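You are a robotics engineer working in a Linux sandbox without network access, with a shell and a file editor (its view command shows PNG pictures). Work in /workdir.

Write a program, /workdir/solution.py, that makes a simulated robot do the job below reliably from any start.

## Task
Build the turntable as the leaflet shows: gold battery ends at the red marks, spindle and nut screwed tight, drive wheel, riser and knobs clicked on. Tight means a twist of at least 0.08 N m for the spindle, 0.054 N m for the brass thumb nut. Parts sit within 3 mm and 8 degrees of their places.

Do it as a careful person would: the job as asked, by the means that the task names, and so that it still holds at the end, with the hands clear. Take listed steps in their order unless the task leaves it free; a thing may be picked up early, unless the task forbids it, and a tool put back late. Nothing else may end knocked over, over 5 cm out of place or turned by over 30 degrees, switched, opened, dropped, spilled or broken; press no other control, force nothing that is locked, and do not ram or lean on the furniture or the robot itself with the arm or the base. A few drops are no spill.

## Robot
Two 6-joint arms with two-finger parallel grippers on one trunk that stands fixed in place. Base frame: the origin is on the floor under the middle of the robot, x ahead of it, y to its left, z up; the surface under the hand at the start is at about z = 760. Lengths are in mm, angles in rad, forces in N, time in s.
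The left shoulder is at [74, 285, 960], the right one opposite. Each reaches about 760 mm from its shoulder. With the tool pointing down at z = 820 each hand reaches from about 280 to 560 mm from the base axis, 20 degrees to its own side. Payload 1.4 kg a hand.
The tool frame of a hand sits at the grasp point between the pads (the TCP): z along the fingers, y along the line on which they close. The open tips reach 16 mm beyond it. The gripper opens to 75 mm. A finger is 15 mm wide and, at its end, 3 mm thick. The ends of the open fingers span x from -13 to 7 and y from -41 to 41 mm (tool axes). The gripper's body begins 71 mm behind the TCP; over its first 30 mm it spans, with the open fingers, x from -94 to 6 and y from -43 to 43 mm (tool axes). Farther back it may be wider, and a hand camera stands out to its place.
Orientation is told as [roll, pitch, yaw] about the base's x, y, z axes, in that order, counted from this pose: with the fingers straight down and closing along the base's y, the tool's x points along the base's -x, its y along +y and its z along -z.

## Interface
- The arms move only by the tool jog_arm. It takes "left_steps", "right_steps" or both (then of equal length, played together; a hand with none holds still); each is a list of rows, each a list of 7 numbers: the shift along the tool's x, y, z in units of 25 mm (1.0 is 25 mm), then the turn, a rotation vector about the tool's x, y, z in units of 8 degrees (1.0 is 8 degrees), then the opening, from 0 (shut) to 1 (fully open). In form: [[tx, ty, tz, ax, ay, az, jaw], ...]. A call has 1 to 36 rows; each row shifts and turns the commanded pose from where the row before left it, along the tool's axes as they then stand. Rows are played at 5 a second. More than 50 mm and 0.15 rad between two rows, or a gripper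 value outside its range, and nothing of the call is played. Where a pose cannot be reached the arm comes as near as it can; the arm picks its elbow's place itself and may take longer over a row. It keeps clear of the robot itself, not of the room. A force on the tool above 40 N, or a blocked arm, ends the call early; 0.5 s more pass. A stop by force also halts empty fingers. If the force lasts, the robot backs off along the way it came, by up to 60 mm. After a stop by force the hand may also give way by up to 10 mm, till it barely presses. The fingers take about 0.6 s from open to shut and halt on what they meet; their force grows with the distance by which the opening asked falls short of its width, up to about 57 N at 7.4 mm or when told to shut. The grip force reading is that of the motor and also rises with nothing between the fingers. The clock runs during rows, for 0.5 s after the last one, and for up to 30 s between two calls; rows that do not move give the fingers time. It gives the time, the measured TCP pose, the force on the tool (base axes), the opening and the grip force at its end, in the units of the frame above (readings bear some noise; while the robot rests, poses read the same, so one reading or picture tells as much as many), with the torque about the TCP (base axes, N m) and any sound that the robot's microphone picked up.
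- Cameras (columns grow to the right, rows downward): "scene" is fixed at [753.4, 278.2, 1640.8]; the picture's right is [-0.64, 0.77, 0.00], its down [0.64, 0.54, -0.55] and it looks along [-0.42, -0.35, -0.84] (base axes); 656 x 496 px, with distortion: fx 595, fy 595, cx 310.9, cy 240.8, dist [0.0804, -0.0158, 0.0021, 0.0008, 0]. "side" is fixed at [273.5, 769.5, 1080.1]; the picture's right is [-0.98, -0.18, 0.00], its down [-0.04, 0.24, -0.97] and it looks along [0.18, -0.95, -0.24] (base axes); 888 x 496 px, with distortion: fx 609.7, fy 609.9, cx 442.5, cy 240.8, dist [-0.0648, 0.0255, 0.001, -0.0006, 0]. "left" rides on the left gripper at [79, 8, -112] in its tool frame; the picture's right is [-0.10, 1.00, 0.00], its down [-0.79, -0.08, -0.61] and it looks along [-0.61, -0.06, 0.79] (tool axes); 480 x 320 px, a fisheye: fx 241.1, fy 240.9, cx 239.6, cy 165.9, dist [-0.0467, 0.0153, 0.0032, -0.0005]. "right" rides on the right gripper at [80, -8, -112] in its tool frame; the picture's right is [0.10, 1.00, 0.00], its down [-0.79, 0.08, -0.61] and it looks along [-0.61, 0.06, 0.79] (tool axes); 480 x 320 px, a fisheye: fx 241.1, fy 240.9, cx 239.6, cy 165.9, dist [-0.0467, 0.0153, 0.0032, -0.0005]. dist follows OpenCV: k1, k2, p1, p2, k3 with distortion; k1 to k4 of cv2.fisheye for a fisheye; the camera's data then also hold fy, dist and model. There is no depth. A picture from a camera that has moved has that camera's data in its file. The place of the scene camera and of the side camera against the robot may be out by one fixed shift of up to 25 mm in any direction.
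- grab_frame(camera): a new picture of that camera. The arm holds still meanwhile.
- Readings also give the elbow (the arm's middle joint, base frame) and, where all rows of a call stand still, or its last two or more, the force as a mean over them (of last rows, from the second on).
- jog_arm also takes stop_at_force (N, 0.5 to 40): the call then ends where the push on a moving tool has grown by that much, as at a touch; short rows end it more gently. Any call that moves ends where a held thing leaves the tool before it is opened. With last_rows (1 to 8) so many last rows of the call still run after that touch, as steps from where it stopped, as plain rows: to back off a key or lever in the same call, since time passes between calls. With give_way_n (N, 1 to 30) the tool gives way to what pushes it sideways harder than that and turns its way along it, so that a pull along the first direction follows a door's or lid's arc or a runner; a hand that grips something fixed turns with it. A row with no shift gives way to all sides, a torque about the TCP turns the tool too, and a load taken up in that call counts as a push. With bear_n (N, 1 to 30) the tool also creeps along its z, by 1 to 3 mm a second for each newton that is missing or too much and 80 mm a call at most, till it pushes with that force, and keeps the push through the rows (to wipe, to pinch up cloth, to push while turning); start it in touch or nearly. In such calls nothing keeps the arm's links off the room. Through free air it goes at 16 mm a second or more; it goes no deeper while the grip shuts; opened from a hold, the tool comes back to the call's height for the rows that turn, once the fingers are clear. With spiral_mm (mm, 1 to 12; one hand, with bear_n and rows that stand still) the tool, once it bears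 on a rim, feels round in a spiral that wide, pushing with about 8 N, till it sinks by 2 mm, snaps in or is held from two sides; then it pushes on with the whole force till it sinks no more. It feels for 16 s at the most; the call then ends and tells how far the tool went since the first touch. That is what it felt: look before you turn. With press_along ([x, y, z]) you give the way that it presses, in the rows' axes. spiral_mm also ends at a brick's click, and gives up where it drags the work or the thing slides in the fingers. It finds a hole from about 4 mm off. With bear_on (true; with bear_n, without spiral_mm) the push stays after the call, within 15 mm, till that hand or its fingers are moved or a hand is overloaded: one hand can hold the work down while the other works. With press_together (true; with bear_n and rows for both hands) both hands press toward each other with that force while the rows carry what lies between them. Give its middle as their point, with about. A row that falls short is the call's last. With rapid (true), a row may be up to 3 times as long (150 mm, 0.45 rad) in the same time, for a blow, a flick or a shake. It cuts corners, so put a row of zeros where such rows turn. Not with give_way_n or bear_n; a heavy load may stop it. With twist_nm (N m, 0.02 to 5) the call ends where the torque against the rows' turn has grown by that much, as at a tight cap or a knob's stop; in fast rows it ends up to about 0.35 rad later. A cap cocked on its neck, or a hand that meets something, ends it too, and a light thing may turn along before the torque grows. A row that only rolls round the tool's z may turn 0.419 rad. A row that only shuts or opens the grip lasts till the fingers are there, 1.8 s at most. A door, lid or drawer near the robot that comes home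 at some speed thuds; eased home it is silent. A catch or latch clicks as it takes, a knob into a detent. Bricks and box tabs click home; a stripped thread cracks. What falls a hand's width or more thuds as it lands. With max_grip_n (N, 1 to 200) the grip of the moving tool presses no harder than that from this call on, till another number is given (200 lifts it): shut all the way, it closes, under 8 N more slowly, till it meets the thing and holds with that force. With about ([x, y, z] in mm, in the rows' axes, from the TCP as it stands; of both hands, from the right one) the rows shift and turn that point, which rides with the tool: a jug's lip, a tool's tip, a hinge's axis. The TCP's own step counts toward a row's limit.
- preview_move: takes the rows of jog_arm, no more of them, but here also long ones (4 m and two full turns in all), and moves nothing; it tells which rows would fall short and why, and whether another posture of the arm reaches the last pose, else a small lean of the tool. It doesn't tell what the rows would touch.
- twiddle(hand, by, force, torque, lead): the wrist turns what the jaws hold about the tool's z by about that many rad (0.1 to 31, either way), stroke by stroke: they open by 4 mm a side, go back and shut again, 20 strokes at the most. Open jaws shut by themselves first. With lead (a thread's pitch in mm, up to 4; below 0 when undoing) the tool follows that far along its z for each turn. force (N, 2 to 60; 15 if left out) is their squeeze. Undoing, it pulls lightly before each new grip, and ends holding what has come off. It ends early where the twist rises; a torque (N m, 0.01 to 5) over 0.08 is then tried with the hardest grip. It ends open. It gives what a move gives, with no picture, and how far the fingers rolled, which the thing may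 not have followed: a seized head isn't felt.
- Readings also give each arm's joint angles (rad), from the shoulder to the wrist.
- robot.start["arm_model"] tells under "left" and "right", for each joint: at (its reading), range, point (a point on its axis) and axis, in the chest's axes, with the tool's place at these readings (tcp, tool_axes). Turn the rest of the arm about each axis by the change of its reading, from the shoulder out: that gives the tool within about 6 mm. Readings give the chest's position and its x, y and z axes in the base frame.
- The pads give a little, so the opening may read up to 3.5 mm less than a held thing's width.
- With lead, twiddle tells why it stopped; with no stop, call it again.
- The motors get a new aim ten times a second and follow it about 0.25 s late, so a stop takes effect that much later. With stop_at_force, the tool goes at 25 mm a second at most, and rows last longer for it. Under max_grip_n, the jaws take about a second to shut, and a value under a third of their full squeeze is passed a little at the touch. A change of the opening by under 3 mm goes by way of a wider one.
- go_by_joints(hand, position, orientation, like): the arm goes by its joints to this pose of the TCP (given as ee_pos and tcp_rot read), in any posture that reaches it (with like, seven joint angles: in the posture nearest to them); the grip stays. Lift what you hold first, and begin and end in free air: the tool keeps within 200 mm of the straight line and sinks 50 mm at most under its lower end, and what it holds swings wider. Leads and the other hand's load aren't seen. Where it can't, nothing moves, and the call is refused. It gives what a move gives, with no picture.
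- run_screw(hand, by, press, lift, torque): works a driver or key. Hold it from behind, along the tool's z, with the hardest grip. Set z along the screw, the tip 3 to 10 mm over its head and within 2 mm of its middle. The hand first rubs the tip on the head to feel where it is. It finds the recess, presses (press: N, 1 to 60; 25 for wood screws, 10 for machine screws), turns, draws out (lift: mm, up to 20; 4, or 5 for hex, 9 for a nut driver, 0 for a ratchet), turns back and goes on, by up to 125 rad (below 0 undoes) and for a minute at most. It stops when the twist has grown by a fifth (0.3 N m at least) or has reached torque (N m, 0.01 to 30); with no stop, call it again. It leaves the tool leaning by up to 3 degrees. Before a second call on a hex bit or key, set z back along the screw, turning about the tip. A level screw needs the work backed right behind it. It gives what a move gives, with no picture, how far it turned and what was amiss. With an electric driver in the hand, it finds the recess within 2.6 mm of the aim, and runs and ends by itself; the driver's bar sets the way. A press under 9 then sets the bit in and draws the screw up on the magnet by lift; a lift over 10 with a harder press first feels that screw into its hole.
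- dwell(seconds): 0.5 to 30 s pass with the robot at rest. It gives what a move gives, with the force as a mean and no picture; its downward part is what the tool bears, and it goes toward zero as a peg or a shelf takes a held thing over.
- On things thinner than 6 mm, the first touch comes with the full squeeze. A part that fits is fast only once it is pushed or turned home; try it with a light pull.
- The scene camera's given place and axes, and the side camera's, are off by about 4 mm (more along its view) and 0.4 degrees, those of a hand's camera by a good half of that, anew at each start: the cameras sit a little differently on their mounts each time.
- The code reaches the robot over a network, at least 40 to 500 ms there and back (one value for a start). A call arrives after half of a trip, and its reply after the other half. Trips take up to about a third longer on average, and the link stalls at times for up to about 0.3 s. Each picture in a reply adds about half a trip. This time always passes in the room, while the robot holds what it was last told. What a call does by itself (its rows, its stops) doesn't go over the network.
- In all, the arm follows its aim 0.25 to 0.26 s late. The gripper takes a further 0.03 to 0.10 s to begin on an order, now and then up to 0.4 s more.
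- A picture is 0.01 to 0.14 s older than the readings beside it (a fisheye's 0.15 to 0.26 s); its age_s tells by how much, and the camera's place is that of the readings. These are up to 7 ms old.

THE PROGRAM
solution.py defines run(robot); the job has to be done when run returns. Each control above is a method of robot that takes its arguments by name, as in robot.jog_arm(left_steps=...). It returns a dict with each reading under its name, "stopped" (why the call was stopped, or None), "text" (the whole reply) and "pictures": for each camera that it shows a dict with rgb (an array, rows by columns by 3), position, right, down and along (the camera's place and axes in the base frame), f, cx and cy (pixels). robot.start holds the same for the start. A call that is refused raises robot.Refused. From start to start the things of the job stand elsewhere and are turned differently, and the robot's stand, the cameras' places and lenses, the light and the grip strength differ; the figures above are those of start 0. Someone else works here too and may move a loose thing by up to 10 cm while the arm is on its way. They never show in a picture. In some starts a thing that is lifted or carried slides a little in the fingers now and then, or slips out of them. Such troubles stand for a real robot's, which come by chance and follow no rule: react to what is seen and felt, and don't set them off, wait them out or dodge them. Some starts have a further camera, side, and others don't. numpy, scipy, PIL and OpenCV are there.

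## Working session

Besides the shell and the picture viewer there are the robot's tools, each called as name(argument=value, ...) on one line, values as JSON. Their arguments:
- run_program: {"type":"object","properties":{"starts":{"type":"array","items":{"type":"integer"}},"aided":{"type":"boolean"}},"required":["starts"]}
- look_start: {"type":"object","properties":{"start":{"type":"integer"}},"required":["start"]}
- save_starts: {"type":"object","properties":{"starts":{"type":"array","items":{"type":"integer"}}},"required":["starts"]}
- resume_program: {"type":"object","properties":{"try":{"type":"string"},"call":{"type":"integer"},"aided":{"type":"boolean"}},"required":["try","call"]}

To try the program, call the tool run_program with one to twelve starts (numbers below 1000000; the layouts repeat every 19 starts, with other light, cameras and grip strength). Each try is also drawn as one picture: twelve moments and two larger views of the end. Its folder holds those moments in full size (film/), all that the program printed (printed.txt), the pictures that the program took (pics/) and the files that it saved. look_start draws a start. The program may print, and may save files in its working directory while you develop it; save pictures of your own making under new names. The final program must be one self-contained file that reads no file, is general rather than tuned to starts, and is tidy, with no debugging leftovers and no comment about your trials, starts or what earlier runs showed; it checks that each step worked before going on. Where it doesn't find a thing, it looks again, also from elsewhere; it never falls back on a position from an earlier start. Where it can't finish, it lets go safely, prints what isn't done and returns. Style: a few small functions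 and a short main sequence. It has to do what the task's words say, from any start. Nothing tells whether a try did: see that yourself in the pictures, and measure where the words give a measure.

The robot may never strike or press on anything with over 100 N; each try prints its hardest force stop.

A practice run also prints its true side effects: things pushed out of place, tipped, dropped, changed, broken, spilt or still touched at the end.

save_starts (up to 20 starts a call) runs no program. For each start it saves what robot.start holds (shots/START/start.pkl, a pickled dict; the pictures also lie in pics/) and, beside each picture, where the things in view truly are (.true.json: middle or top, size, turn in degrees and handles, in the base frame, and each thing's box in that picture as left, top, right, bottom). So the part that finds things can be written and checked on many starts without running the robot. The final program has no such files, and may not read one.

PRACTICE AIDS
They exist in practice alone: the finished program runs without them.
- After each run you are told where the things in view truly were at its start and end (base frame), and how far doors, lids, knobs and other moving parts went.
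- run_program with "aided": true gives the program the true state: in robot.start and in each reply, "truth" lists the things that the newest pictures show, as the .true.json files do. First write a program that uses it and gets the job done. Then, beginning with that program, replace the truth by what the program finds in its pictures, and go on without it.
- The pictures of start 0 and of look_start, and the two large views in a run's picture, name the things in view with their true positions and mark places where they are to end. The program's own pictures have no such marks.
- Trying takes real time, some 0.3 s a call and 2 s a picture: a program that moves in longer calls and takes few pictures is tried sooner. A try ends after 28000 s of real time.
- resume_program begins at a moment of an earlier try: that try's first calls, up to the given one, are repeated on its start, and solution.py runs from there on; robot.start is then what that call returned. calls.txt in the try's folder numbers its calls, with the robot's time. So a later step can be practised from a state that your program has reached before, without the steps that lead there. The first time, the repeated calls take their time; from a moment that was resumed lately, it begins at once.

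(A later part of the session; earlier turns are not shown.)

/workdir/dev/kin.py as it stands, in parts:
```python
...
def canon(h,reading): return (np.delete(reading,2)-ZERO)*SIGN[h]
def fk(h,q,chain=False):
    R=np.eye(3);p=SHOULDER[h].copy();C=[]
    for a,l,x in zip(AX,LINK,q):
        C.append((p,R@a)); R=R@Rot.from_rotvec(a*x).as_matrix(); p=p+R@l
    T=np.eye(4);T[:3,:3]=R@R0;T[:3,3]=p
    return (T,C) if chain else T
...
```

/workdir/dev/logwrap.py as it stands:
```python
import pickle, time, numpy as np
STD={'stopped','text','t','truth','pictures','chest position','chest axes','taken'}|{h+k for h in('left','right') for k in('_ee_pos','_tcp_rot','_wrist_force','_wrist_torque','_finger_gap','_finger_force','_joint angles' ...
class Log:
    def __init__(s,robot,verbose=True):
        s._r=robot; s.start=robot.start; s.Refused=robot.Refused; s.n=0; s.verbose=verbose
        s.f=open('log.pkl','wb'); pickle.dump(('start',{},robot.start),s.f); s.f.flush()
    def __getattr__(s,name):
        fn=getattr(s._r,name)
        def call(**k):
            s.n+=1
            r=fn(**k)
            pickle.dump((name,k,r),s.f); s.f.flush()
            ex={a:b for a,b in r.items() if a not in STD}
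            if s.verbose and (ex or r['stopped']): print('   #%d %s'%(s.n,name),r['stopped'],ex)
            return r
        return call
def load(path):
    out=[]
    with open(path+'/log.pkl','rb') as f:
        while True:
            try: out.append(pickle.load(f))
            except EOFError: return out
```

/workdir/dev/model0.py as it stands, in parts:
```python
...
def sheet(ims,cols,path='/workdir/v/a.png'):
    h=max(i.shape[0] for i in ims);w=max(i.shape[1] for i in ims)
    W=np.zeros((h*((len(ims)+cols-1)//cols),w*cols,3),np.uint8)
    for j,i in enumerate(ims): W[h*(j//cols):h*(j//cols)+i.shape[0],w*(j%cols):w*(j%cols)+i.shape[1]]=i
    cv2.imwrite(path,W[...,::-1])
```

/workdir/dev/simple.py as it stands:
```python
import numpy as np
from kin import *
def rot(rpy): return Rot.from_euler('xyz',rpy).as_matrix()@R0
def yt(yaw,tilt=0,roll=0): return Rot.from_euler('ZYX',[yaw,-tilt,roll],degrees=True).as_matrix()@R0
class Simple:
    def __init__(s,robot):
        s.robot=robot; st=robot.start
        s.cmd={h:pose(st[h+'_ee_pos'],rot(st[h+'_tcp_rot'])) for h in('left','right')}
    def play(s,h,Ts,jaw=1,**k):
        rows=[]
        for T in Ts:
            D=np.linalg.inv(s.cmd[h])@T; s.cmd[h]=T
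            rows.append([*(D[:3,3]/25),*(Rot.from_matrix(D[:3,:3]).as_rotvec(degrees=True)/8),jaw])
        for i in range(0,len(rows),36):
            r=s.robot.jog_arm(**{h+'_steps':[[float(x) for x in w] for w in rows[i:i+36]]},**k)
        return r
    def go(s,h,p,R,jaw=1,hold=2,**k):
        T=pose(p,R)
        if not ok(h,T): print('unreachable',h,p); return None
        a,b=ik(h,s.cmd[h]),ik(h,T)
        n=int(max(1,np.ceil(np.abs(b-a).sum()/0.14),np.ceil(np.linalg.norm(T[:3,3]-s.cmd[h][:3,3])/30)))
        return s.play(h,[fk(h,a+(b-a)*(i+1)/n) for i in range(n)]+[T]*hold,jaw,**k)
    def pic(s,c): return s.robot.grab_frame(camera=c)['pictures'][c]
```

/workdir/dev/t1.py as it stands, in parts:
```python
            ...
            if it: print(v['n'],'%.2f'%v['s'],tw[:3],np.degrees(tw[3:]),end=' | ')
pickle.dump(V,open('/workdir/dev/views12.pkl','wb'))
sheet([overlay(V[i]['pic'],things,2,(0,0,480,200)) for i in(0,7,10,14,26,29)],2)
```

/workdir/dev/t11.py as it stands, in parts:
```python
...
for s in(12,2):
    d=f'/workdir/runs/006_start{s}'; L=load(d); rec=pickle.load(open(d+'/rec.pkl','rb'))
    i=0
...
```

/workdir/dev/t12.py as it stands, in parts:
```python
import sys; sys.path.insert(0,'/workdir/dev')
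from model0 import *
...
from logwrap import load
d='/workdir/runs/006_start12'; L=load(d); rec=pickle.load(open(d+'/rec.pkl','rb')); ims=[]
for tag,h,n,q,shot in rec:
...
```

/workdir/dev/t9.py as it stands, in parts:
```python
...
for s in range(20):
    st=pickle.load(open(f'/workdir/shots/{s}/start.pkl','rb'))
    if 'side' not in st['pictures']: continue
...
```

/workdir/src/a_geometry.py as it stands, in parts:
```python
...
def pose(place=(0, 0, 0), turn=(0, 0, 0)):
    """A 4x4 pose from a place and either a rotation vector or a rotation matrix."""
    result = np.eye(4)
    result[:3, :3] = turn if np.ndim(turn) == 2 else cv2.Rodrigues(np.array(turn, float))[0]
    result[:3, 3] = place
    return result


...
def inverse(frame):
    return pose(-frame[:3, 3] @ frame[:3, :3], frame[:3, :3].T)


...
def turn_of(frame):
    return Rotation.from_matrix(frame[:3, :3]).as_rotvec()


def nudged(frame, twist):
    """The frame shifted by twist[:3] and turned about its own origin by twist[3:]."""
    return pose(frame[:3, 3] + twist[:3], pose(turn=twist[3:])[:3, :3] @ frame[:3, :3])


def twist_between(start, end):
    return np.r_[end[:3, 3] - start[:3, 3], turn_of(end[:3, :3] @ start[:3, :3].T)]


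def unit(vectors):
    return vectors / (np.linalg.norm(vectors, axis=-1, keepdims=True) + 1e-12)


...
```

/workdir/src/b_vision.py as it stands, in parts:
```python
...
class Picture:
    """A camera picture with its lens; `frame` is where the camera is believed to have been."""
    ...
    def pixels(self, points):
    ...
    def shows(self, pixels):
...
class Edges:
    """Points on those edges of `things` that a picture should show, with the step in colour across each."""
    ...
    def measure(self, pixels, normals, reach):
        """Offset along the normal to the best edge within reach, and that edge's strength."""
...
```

View /workdir/v/a.png

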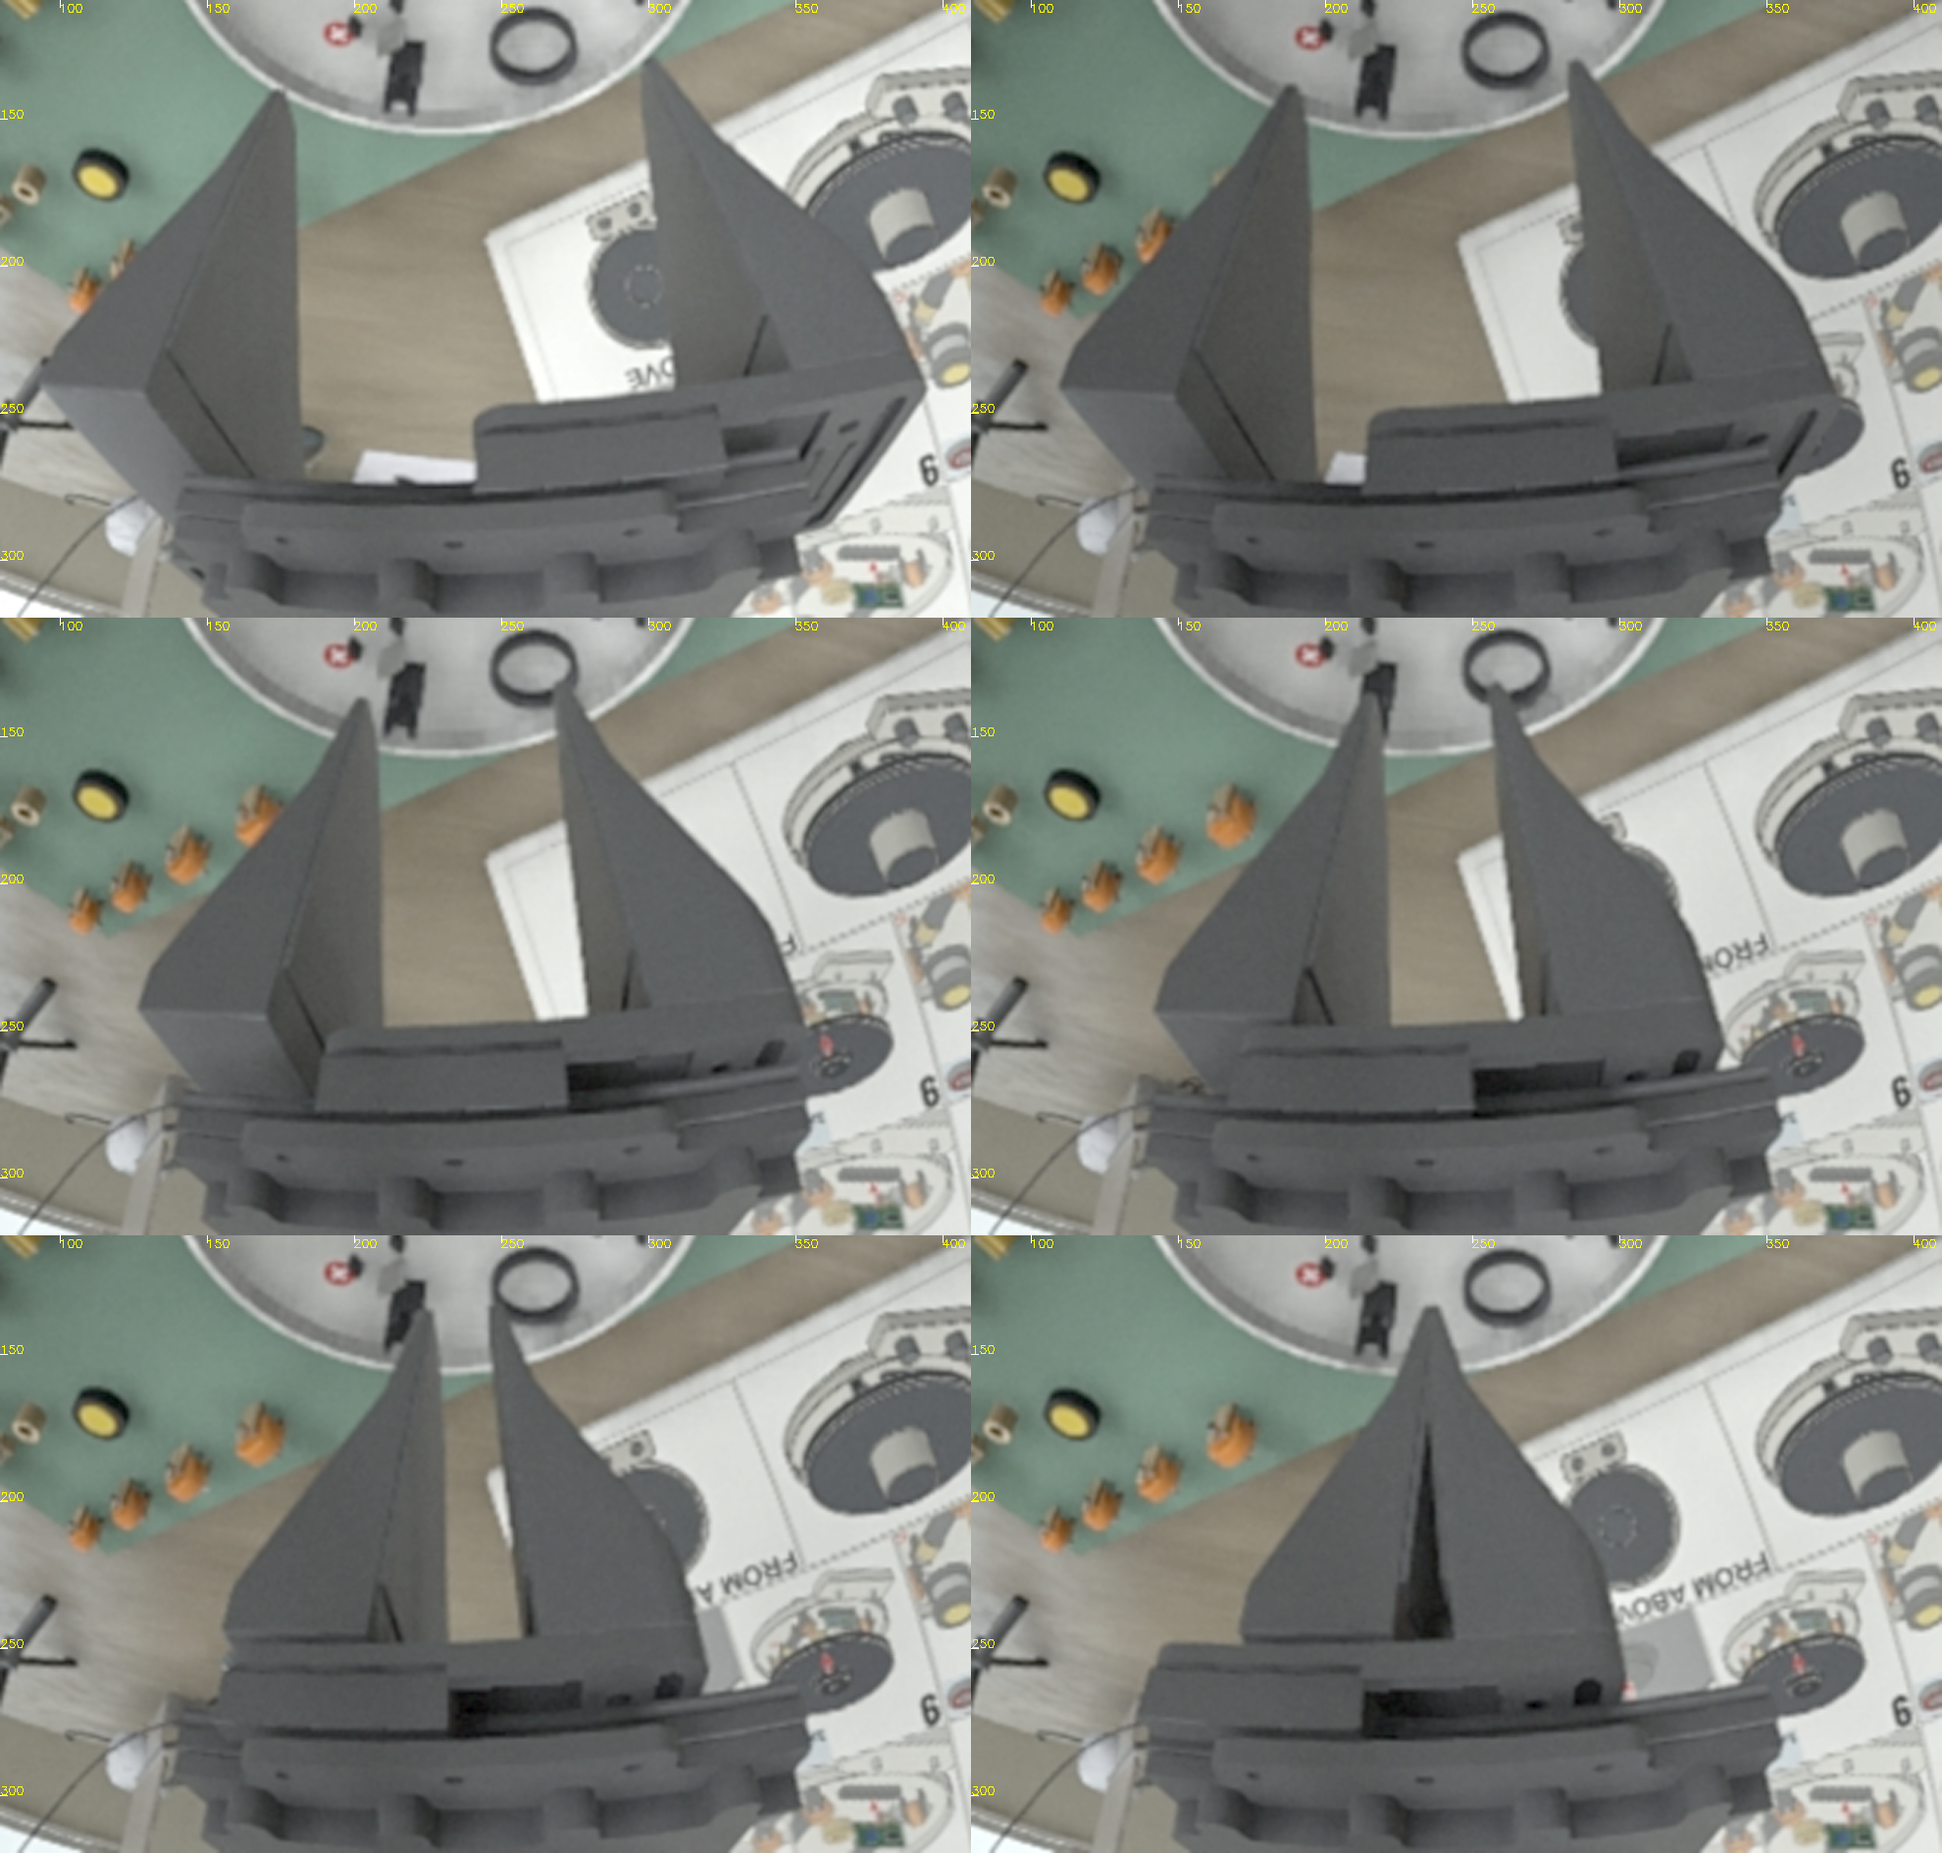

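```bash
cd /workdir; cat > dev/t13.py <<'E'
import sys; sys.path.insert(0,'/workdir/dev')
from model0 import *
import pickle
from logwrap import load
from simple import rot
from scipy.optimize import least_squares
np.set_printoptions(precision=2,suppress=True,linewidth=170)
V=[];Ms={'left':[],'right':[]}
for s in range(20):
    st=pickle.load(open(f'/workdir/shots/{s}/start.pkl','rb'))
    for h in('left','right'): V.append(((s,h),Picture(st['pictures'][h]),75.))
for s in(12,2):
    d=f'/workdir/runs/006_start{s}'; L=load(d); rec=pickle.load(open(d+'/rec.pkl','rb'))
    for tag,h,n,q,shot in rec:
        if shot:
            r=L[n][2];p=Picture(L[n+1][2]['pictures'][h]); Ms[h].append(inverse(pose(r[h+'_ee_pos'],rot(r[h+'_tcp_rot'])))@p.frame)
            if tag=='jaw' and r[h+'_finger_gap']>5: V.append(((s,h),p,r[h+'_finger_gap']))
for h in Ms:
    t=np.array([np.r_[m[:3,3],turn_of(m)*100] for m in Ms[h]]); print(h,t.mean(0),t.std(0)); t=t.mean(0); Ms[h]=pose(t[:3],t[3:]/100)
keys=sorted({v[0] for v in V})
ZS=np.array([16,0,-16,-32,-48,-62.]); ZB=np.array([16,-5,-30,-50.])
p=np.r_[7,7, 2.5,6.5,12.5,18.5,21,21.5, -6,-21,-39,-55, 0,0, 16]
def curves(p,gap):
    out=[]
    for s in(1,-1):
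        z=np.arange(14,-61,-1.5); out.append(np.c_[np.interp(z,[-62,16],p[[1,0]]),s*(gap/2+np.interp(z,ZS[::-1],p[2:8][::-1])),z])
        z=np.arange(13,-36,-1.5); out.append(np.c_[np.interp(z,ZB[::-1],p[8:12][::-1]),s*(gap/2+np.interp(z,[-50,16],p[[13,12]])),z])
        out.append(np.array([[p[0],s*(gap/2+y),p[14]] for y in(.6,.9,1.2,1.5)]))
    return np.vstack([c[:-1] for c in out]),np.vstack([c[1:] for c in out])
mount={k:np.zeros(6) for k in keys}
sg=np.concatenate([np.full(n,v) for s in(1,-1) for n,v in((49,s),(32,-s),(3,s))])
for it,reach in enumerate((12,12,8,5,3,2,2)):
    obs=[]
    for k,pic,gap in V:
        pic.frame=nudged(Ms[k[1]],mount[k]); a,b=curves(p,gap); ua,ub=pic.pixels(a),pic.pixels(b); n=unit((ub-ua)[:,::-1]*(-1,1))
        e=Edges.__new__(Edges); e.picture=pic; e.step=-sg[:,None]*np.ones(3)/3**.5; e.shine=np.zeros(len(a))
        o,st=e.measure(ua,n,reach); obs.append((ua+o[:,None]*n,n,st**2/(st**2+60)))
    def res1(i,p,m):
        k,pic,gap=V[i]; pic.frame=nudged(Ms[k[1]],m); u,n,w=obs[i]; return ((pic.pixels(curves(p,gap)[0])-u)*n).sum(1)
    N=len(p)+6*len(keys); H=np.zeros((N,N)); g=np.zeros(N); R=[]
    for i,(k,pic,gap) in enumerate(V):
        r=res1(i,p,mount[k]); w=obs[i][2]/(1+(r/(reach/4))**2)**2*4; R+=list(r[obs[i][2]>.5])
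        Jm=np.array([(res1(i,p+d,mount[k])-r)/1e-4 for d in np.eye(len(p))*1e-4]+[(res1(i,p,mount[k]+d)-r)/1e-5 for d in np.eye(6)*1e-5]).T
        idx=np.r_[0:len(p),len(p)+6*keys.index(k)+np.arange(6)]
        H[np.ix_(idx,idx)]+=(Jm.T*w)@Jm; g[idx]+=Jm.T@(w*r)
    pr=np.tile(1/np.r_[[2.]*3,[.004]*3]**2,len(keys)); H+=np.diag(np.r_[np.full(len(p),.05),pr]); g[len(p):]+=pr*np.concatenate([mount[k] for k in keys])
    d=-np.linalg.solve(H,g); p=p+d[:len(p)]
    for j,k in enumerate(keys): mount[k]=mount[k]+d[len(p)+6*j:][:6]
    print(np.median(np.abs(R)).round(2),p)
print(np.sqrt(np.diag(np.linalg.inv(H)))[:len(p)])
a=np.array([mount[k]*[1,1,1,57,57,57] for k in keys]); print(a[::2].mean(0),a[1::2].mean(0),a.std(0))
for k in[(12,'left'),(12,'right'),(2,'left'),(2,'right')]: print(k,mount[k][:3],mount[k][:3]@Ms[k[1]][:3,:3],mount[k][3:]@Ms[k[1]][:3,:3]*57)
print(np.array([mount[k][:3]@Ms[k[1]][:3,:3] for k in keys]).std(0))
E
python3 dev/t13.py; cd dev; python3 t7.py | grep -A2 '+base'
```

```text
left [  79.25    8.15 -112.86  -49.59  -54.76  160.2 ] [0.77 0.3  0.17 0.09 0.15 0.08]
right [  79.5    -7.7  -111.63  -53.28  -48.4   141.63] [0.21 0.11 0.12 0.03 0.03 0.05]
2.52 [  5.69   7.69   3.69   6.29  10.93  17.17  21.59  23.54  -2.29 -22.04 -42.45 -67.17  -0.47   1.89  17.53]
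0.81 [  5.78   7.52   3.46   5.66   9.54  16.26  22.2   24.32  -1.44 -22.66 -43.79 -66.23  -0.55   2.61  16.38]
0.3 [  6.19   7.29   3.01   5.36   8.94  15.73  22.17  24.78  -0.57 -22.52 -43.8  -63.73  -0.61   2.84  14.97]
0.22 [  6.55   7.16   2.58   5.07   8.45  15.24  21.9   25.13   0.48 -21.98 -43.26 -62.51  -0.66   2.87  13.67]
0.18 [  6.65   7.13   2.28   4.93   8.12  14.86  21.56  25.33   1.52 -21.38 -42.57 -61.87  -0.68   2.82  12.77]
0.15 [  6.68   7.13   2.09   4.85   7.92  14.62  21.3   25.46   2.12 -20.98 -42.12 -61.24  -0.7    2.78  12.24]
0.15 [  6.67   7.16   1.98   4.81   7.79  14.45  21.09  25.59   2.53 -20.7  -41.76 -60.96  -0.7    2.74  11.91]
[0.33 0.33 0.07 0.05 0.05 0.08 0.09 0.11 0.48 0.36 0.38 1.16 0.05 0.07 0.18]
[ 0.22  0.06 -2.11 -0.05 -0.02 -0.02] [-0.24 -0.1  -2.79 -0.13 -0.07 -0.01] [1.97 1.18 2.31 0.1  0.1  0.09]
(12, 'left') [-0.42  1.28 -0.08] [1.31 0.28 0.12] [-0.14 -0.05 -0.04]
(12, 'right') [-4.75 -1.06 -0.73] [-1.52  4.1   2.26] [-0.1   0.05 -0.03]
(2, 'left') [-0.87 -0.59 -2.16] [-0.5   2.05 -1.14] [ 0.11  0.23 -0.2 ]
(2, 'right') [-0.06  0.39  0.13] [ 0.38 -0.    0.17] [-0.17 -0.07  0.24]
[1.21 1.41 2.68]
left +base cost 108 rms [0.56 0.78 0.46 0.13 0.12 0.16]
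    off [ 0.54 -0.51 -0.28  5.91 -1.27  0.97] cam [ 1.6  -0.93  2.69 -0.25 -0.05 -0.08] grav [ 0.    0.05  0.17  0.66  1.51 -0.  ] 
    gain [-0. -0.  0.  0.  0. -0.] base [26.56 -0.43 -6.8   0.22 -0.39  0.  ]
--
right +base cost 156 rms [1.38 0.89 1.15 0.35 0.27 0.21]
    off [ 0.26  0.05  0.23 -2.27 -0.53 -2.96] cam [-1.2   1.98  5.11 -0.13 -0.11 -0.05] grav [-0.    0.05  0.08  0.34  0.27 -0.  ] 
    gain [-0. -0. -0.  0.  0. -0.] base [-6.48 -0.99  0.75  0.16 -0.89  0.  ]
```

```bash
cd /workdir; sed -i 's/^ZS=.*/ZS=np.array([16,-8,-18,-45,-52,-62.]); ZB=np.array([16,-5,-30,-50.])/; s/^p=np.r_.*/p=np.r_[6.7,7.1, 2.3,6.5,9,20.5,23.5,26, -3,-22,-43,-62, -.6,2.8, 15]/; s/enumerate((12,12,8,5,3,2,2))/enumerate((10,8,5,3,2,2,2,2))/' dev/t13.py
python3 - <<'E'
s=open('/workdir/dev/t13.py').read()
s=s.replace("    d=-np.linalg.solve(H,g)","    A=np.c_[np.zeros((6,len(p))),np.tile(np.diag([1,1,1,500,500,500.]),len(keys))]*30; H+=A.T@A; g+=A.T@A@np.r_[p,np.concatenate([mount[k] for k in keys])]\n    d=-np.linalg.solve(H,g)")
s+='''
R=np.array([np.where(obs[i][2]>.5,res1(i,p,mount[k]),np.nan) for i,(k,pic,gap) in enumerate(V)]); print(np.nanmedian(R,0)*sg)
ims=[]
for k,pic,gap in V[46:52:2]+V[:6]:
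    pic.frame=nudged(Ms[k[1]],mount[k]); im=cv2.resize(pic.rgb,None,fx=5,fy=5,interpolation=cv2.INTER_CUBIC).clip(0,255).astype(np.uint8)
    for u in (pic.pixels(curves(p,gap)[0])+.5)*5-.5: cv2.circle(im,tuple(np.rint(u).astype(int)),1,(0,255,255),-1)
    for u in (pic.pixels(np.array([[x,s*gap/2,16] for s in(1,-1) for x in(-6,6)]))+.5)*5-.5: cv2.circle(im,tuple(np.rint(u).astype(int)),2,(255,0,0),-1)
    ims.append(im[115*5:185*5,160*5:320*5])
sheet(ims[:6],2)
'''
open('/workdir/dev/t13.py','w').write(s)
E
python3 dev/t13.py; cat > dev/t14.py <<'E'
import sys; sys.path.insert(0,'/workdir/dev')
from model0 import *
import pickle,kin
from logwrap import load
from simple import rot
np.set_printoptions(precision=2,suppress=True,linewidth=170)
for s in(12,2):
    d=f'/workdir/runs/006_start{s}'; L=load(d); rec=pickle.load(open(d+'/rec.pkl','rb'))
    for tag,h,n,q,shot in [r for r in rec if r[4]][::4]:
            r=L[n][2];p=Picture(L[n+1][2]['pictures'][h]); T=pose(r[h+'_ee_pos'],rot(r[h+'_tcp_rot'])); m=inverse(T)@p.frame
            print(tag,h,m[:3,3],np.degrees(turn_of(m)),twist_between(kin.fk(h,kin.canon(h,r[h+'_joint angles'])),T)*[1,1,1,57,57,57])
print({k:v for k,v in L[n+1][2]['pictures'][h].items() if k!='rgb'})
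E
python3 dev/t14.py
```

```text
left [  79.25    8.15 -112.86  -49.59  -54.76  160.2 ] [0.77 0.3  0.17 0.09 0.15 0.08]
right [  79.5    -7.7  -111.63  -53.28  -48.4   141.63] [0.21 0.11 0.12 0.03 0.03 0.05]
1.74 [  6.39   7.47   2.75   6.67   9.57  20.7   23.2   24.82  -0.73 -22.01 -43.47 -65.43  -0.67   2.72  14.88]
0.31 [  6.27   7.4    2.82   6.7    9.67  20.69  23.16  24.83  -0.35 -22.22 -43.31 -63.93  -0.62   2.72  14.83]
0.23 [  6.31   7.38   2.78   6.68   9.62  20.67  23.14  25.09  -0.33 -22.38 -43.38 -64.05  -0.58   2.77  14.65]
0.2 [  6.4    7.4    2.71   6.63   9.54  20.61  23.12  25.35  -0.34 -22.42 -43.38 -63.62  -0.56   2.78  14.46]
0.17 [  6.48   7.38   2.65   6.62   9.51  20.6   23.17  25.56  -0.39 -22.44 -43.41 -63.42  -0.55   2.8   14.34]
0.16 [  6.52   7.35   2.62   6.62   9.51  20.61  23.22  25.71  -0.44 -22.46 -43.44 -63.41  -0.55   2.81  14.3 ]
0.16 [  6.54   7.31   2.6    6.62   9.52  20.64  23.28  25.82  -0.5  -22.51 -43.51 -63.48  -0.55   2.83  14.29]
0.15 [  6.56   7.27   2.59   6.62   9.53  20.67  23.33  25.91  -0.55 -22.55 -43.56 -63.51  -0.55   2.84  14.28]
[0.08 0.1  0.07 0.04 0.06 0.09 0.09 0.13 0.3  0.14 0.21 1.21 0.05 0.07 0.15]
[ 0.33  0.07  0.25 -0.02  0.02 -0.01] [-0.33 -0.07 -0.25  0.02 -0.02  0.01] [1.97 1.14 2.59 0.15 0.11 0.1 ]
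(12, 'left') [-0.47  1.32  1.98] [ 1.36 -0.94  1.77] [-0.09 -0.06 -0.01]
(12, 'right') [-1.56  0.31  6.14] [ 0.16 -2.5   5.82] [ 0.43 -0.44 -0.08]
(2, 'left') [-0.91 -0.5  -0.15] [-0.41  0.84  0.46] [ 0.16  0.19 -0.18]
(2, 'right') [-0.08  0.43  2.13] [ 0.42 -1.21  1.76] [-0.12 -0.09  0.22]
[1.15 1.55 2.85]
[-0.23 -0.14 -0.08 -0.08 -0.08 -0.08 -0.04 -0.06 -0.02 -0.01  0.04  0.04  0.07  0.06  0.1   0.   -0.27 -0.45 -0.5  -0.35 -0.19  0.04  0.07  0.09  0.04  0.07  0.07  0.04
  0.08  0.07  0.04  0.04  0.03  0.03  0.01  0.04  0.04 -0.05 -0.05 -0.05 -0.03  0.01 -0.03 -0.12 -0.5  -0.93 -1.38  0.35 -0.13 -0.25  0.01  0.06  0.04  0.13  0.21  0.16
  0.27  0.35  0.25  0.25  0.13  0.07  0.1   0.07  0.07  0.04  0.06  0.11  0.05  0.07  0.13  0.09  0.07  0.12  0.07  0.08  0.05  0.06  0.16  0.16  0.05 -0.09 -0.01  0.09
 -0.12  0.06  0.07  0.09  0.08  0.07  0.09  0.09  0.08  0.14  0.08  0.1   0.08  0.14  0.09  0.   -0.23 -0.44 -0.49 -0.35 -0.15  0.06  0.11  0.11  0.08  0.07  0.04  0.02
  0.07  0.02  0.01  0.04  0.08  0.04  0.02  0.   -0.01 -0.06 -0.06 -0.06 -0.03  0.01 -0.04 -0.04  0.03  0.38  0.55  0.19 -0.34 -0.44 -0.26 -0.17 -0.07 -0.1  -0.06  0.02
  0.09  0.07  0.11 -0.04 -0.07 -0.13 -0.17 -0.1  -0.18 -0.11 -0.1  -0.1  -0.11 -0.17 -0.12 -0.13 -0.08 -0.1  -0.08 -0.1  -0.08 -0.04 -0.01 -0.09 -0.14 -0.08  0.02  0.11]
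jaw right [  79.35   -7.59 -111.75] [-30.52 -27.76  81.12] [-0.2  -0.26 -0.07 -0.03 -0.03  0.  ]
jaw right [  79.25   -7.59 -111.75] [-30.51 -27.75  81.12] [-0.2  -0.26 -0.07 -0.03 -0.03  0.  ]
jaw left [  79.86    7.97 -113.13] [-28.44 -31.37  91.8 ] [-0.13 -0.23 -0.19 -0.08 -0.01  0.02]
jaw left [  79.92    8.21 -112.73] [-28.39 -31.45  91.83] [-0.04 -0.34  0.06 -0.03 -0.03  0.09]
tri left [  80.07    7.81 -112.68] [-28.41 -31.5   91.79] [ 0.06 -0.18  0.29  0.04 -0.07 -0.05]
tri left [  80.01    7.85 -112.62] [-28.49 -31.46  91.77] [-0.5   0.19 -0.09  0.06  0.14  0.04]
tri left [  79.74    7.81 -112.98] [-28.46 -31.33  91.79] [-0.34 -0.43 -0.16 -0.14  0.03 -0.02]
tri left [  79.7     7.82 -113.1 ] [-28.46 -31.45  91.79] [ 0.13  0.1   0.09 -0.05 -0.03  0.06]
tri left [  79.84    7.48 -112.82] [-28.45 -31.47  91.78] [-0.43  0.02 -0.07  0.03  0.08 -0.03]
dither0 left [  80.14    7.79 -112.96] [-28.48 -31.39  91.73] [-0.13  0.05 -0.22  0.03  0.04 -0.02]
dither0 left [  80.27    8.11 -112.79] [-28.53 -31.46  91.77] [-0.51 -0.07 -0.13  0.06  0.14  0.02]
dither0 left [  80.03    7.65 -112.87] [-28.44 -31.43  91.81] [ 0.05 -0.09  0.32 -0.07 -0.02 -0.04]
press left [  79.96    7.91 -112.98] [-28.42 -31.36  91.85] [-0.33  0.46 -0.44 -0.05 -0.01  0.11]
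press left [  79.93    8.23 -112.81] [-28.38 -31.43  91.76] [-0.43  0.09 -0.24  0.04  0.05 -0.  ]
press left [  79.81    8.53 -112.67] [-28.39 -31.48  91.73] [ 0.28 -0.15  0.28  0.04 -0.06 -0.  ]
press left [  80.03    8.2  -112.83] [-28.4  -31.38  91.76] [-0.24  0.19  0.01 -0.03 -0.01 -0.  ]
jaw right [  79.62   -7.8  -111.5 ] [-30.54 -27.7   81.15] [-0.3   0.31 -0.01  0.03  0.1   0.  ]
jaw right [  79.72   -7.8  -111.5 ] [-30.54 -27.72  81.18] [-0.2   0.21 -0.01  0.03  0.1   0.  ]
jaw left [  78.71    8.32 -112.7 ] [-28.37 -31.34  91.84] [ 0.07  0.37  0.12 -0.01  0.05  0.02]
jaw left [  78.36    8.29 -112.92] [-28.42 -31.25  91.77] [-0.27  0.11  0.01 -0.01  0.05 -0.1 ]
tri left [  78.61    8.45 -112.72] [-28.35 -31.37  91.79] [-0.26  0.03 -0.26  0.07  0.09 -0.06]
tri left [  78.45    8.67 -113.14] [-28.42 -31.35  91.79] [-0.3  -0.1   0.04 -0.02  0.05 -0.01]
tri left [  78.18    8.56 -112.89] [-28.33 -31.3   91.79] [ 0.1  -0.04 -0.05 -0.03 -0.07  0.1 ]
tri left [  78.15    8.48 -112.89] [-28.35 -31.31  91.76] [-0.16  0.47 -0.03  0.07 -0.   -0.02]
tri left [  78.47    8.63 -112.81] [-28.34 -31.39  91.82] [-0.07 -0.03  0.1   0.06 -0.03  0.1 ]
dither0 left [  78.5     8.54 -113.04] [-28.33 -31.31  91.75] [ 0.24  0.34 -0.02  0.   -0.03  0.  ]
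dither0 left [  78.35    8.06 -113.23] [-28.47 -31.35  91.85] [ 0.21  0.27 -0.1  -0.07  0.08  0.09]
dither0 left [  78.63    8.68 -112.62] [-28.29 -31.31  91.75] [-0.02 -0.04 -0.15  0.01  0.03 -0.06]
press left [  78.51    8.22 -112.84] [-28.38 -31.32  91.86] [ 0.38 -0.09 -0.13  0.   -0.04 -0.  ]
press left [  78.61    7.81 -113.04] [-28.44 -31.26  91.85] [ 0.48  0.25 -0.17 -0.05 -0.04 -0.  ]
press left [  78.63    7.71 -112.98] [-28.48 -31.33  91.78] [-0.27 -0.    0.03 -0.04  0.13 -0.  ]
press left [  78.54    7.71 -112.78] [-28.4  -31.26  91.78] [-0.07  0.27  0.42  0.04 -0.01 -0.  ]
{'position': array([295.7, 221. , 894.3]), 'right': array([ 0.1,  1. , -0. ]), 'down': array([ 0.78, -0.07,  0.62]), 'along': array([ 0.62, -0.06, -0.78]), 'f': 241.1, 'cx': 239.6, 'cy': 165.9, 'fy': 240.9, 'dist': array([-0.05,  0.02,  0.  , -0.  ]), 'model': 'fisheye', 'age_s': 0.208}
```

View /workdir/v/a.png

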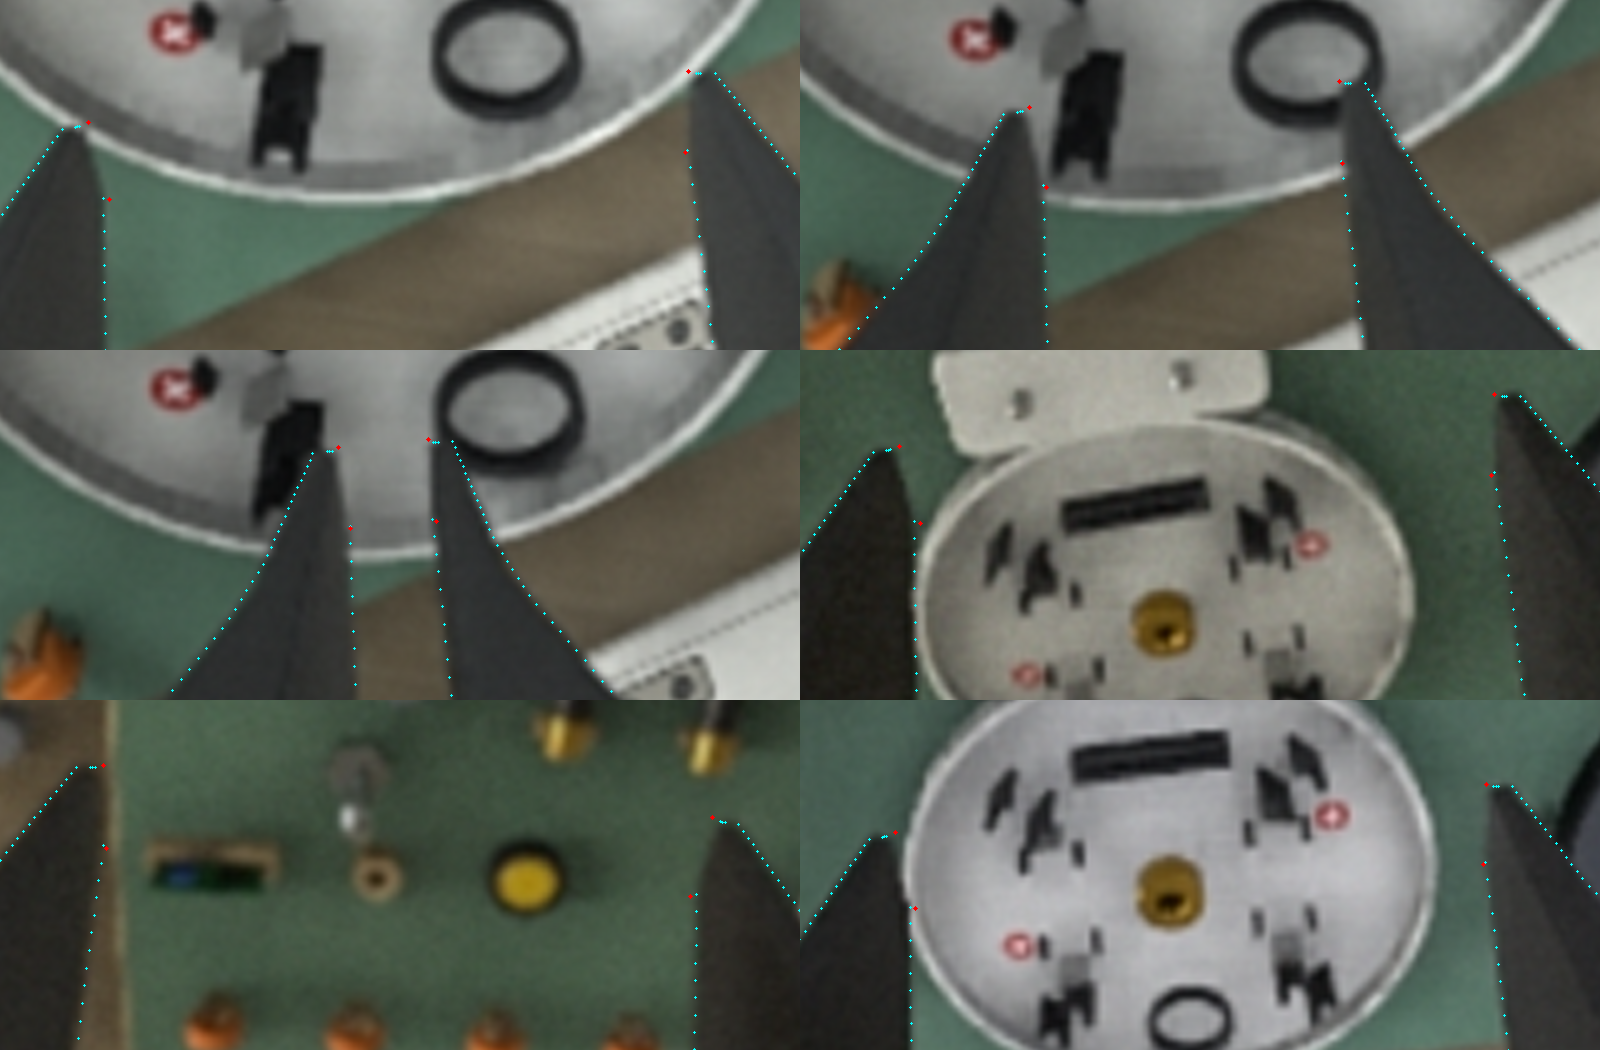

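```bash
cd /workdir
cat > dev/t15.py <<'E'
import sys; sys.path.insert(0,'/workdir/dev')
from ba import *
import pickle
V=pickle.load(open('/workdir/dev/views12.pkl','rb')); P=pickle.load(open('/workdir/dev/P.pkl','rb'))
print({k:round(float(v),1) for k,v in P.items()})
o=np.array([367,150,760]); ims=[]
for name,c in dict(knob=(184,-80,767),nut=(185,442,766),motor=(193,136,772),bearing=(258,290,780),washer=(258,345,779),spindle=(327,-129,799),board=(356,-162,784),wheel=(380,-59,774),roller=(432,-48,783),battery=(278,-43,779),riser=(327,550,777),shaft=(266,174,792)).items():
    c=np.array(c)-o; vs=[v for v in V if v['pic'].shows(v['pic'].pixels(c)) and np.linalg.norm(v['pic'].pixels(c)-(240,150))<140]
    vs.sort(key=lambda v:np.linalg.norm(v['pic'].frame[:3,3]-c))
    el=lambda v:unit(v['pic'].frame[:3,3]-c)[2]
    vs=vs[:4]
    for v in(max(vs,key=el),min(vs,key=el)):
        p=v['pic']; d=np.linalg.norm(p.frame[:3,3]-c); r=int((38 if name in('spindle','battery','riser','board') else 22)*241/d)
        im=cv2.resize(cv2.getRectSubPix(p.rgb,(2*r,2*r),tuple(p.pixels(c))),(300,300),interpolation=cv2.INTER_CUBIC).clip(0,255).astype(np.uint8)
        cv2.putText(im,'%s %d d%d'%(name,v['n'],d),(2,12),0,.45,(255,255,0)); ims.append(im)
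sheet(ims,6)
E
python3 dev/t15.py
```

```text
{'bx': 16.6, 'mx0': -118.3, 'mx1': 116.8, 'my0': -347.0, 'my1': 347.8, 'rimo': 85.8, 'rimi': 90.1, 'rimz': 28.9, 'basez': 14.1, 'floor': 19.0, 'bossr': 10.7, 'bossb': 5.0, 'bossz': 30.5, 'ringx': 60.0, 'ringo': 15.3, 'ringi': 12.4, 'ringz': 24.8, 'slotx': -49.9, 'slotw': 9.6, 'slotl': 47.4, 'slotz': 26.2, 'by': 35.9, 'ribx': 18.0, 'ribl': 5.4, 'riby': 9.0, 'ribw': 2.6, 'ribz': 26.4, 'markx': 19.0, 'marky': 53.9, 'markr': 5.3, 'forkr': 57.9, 'forkd': 7.1, 'forkt': 2.7, 'forkw': 11.5, 'forkz': 39.8, 'notchw': 5.4, 'notchz': 34.4, 'cx0': -120.0, 'cy': 47.9, 'cz': 27.6, 'kx': -101.0, 'ky': 24.0, 'kr': 2.7, 'kz': 38.1, 'tabx': 26.2, 'tabw': 9.9, 'tabz': 33.5, 'rw': 8.2, 'rz': 22.5, 'rr': 10.8, 'axr': 1.5, 'hw': 12.0, 'hd': 7.6, 'hz': 27.0, 'batz': 18.7, 'batr': 6.7, 'batl': 48.3, 'gold': 13.6, 'bhl': 46.9, 'bhw': 12.1, 'bhz': 17.9, 'shr': 7.9, 'shb': 4.0, 'shz': 22.0, 'platr': 78.7, 'platz': 22.6, 'hubr': 19.6, 'hubz': 34.6, 'wr': 14.5, 'wy': 9.9, 'wz': 18.0, 'hexz0': 19.7, 'hexz1': 30.0, 'spr': 3.9, 'spz': 56.1, 'spt': 2.1, 'risr': 24.6, 'risi': 21.9, 'risz': 35.0, 'motr': 11.6, 'motz': 15.5, 'motb': 5.0, 'mots': 1.0, 'knr': 9.2, 'knz': 15.0, 'nutr': 12.0, 'nutb': 5.1, 'bearr': 10.8, 'washr': 9.8, 'washb': 3.6, 'boardz': 35.6, 'ux': 1.5, 'uy': -12.2, 'ua': -7.6, 'vy': 0.1, 'va': -0.0, 'lip': 0.6, 'rx': 81.5, 'batx': -72.7, 'bex': -92.2, 'plx': 29.7, 'ply': 209.9, 'box': 7.7, 'shx': 7.4, 'bcl': 5.8, 'bcy': 10.1, 'bcw': 2.6, 'bcz': 17.0, 'wx': 379.6, 'wyy': -58.9, 'sx': 326.8, 'sy': -128.6, 'rix': 325.9, 'riy': 550.2, 'mox': 192.6, 'moy': 136.4}
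```

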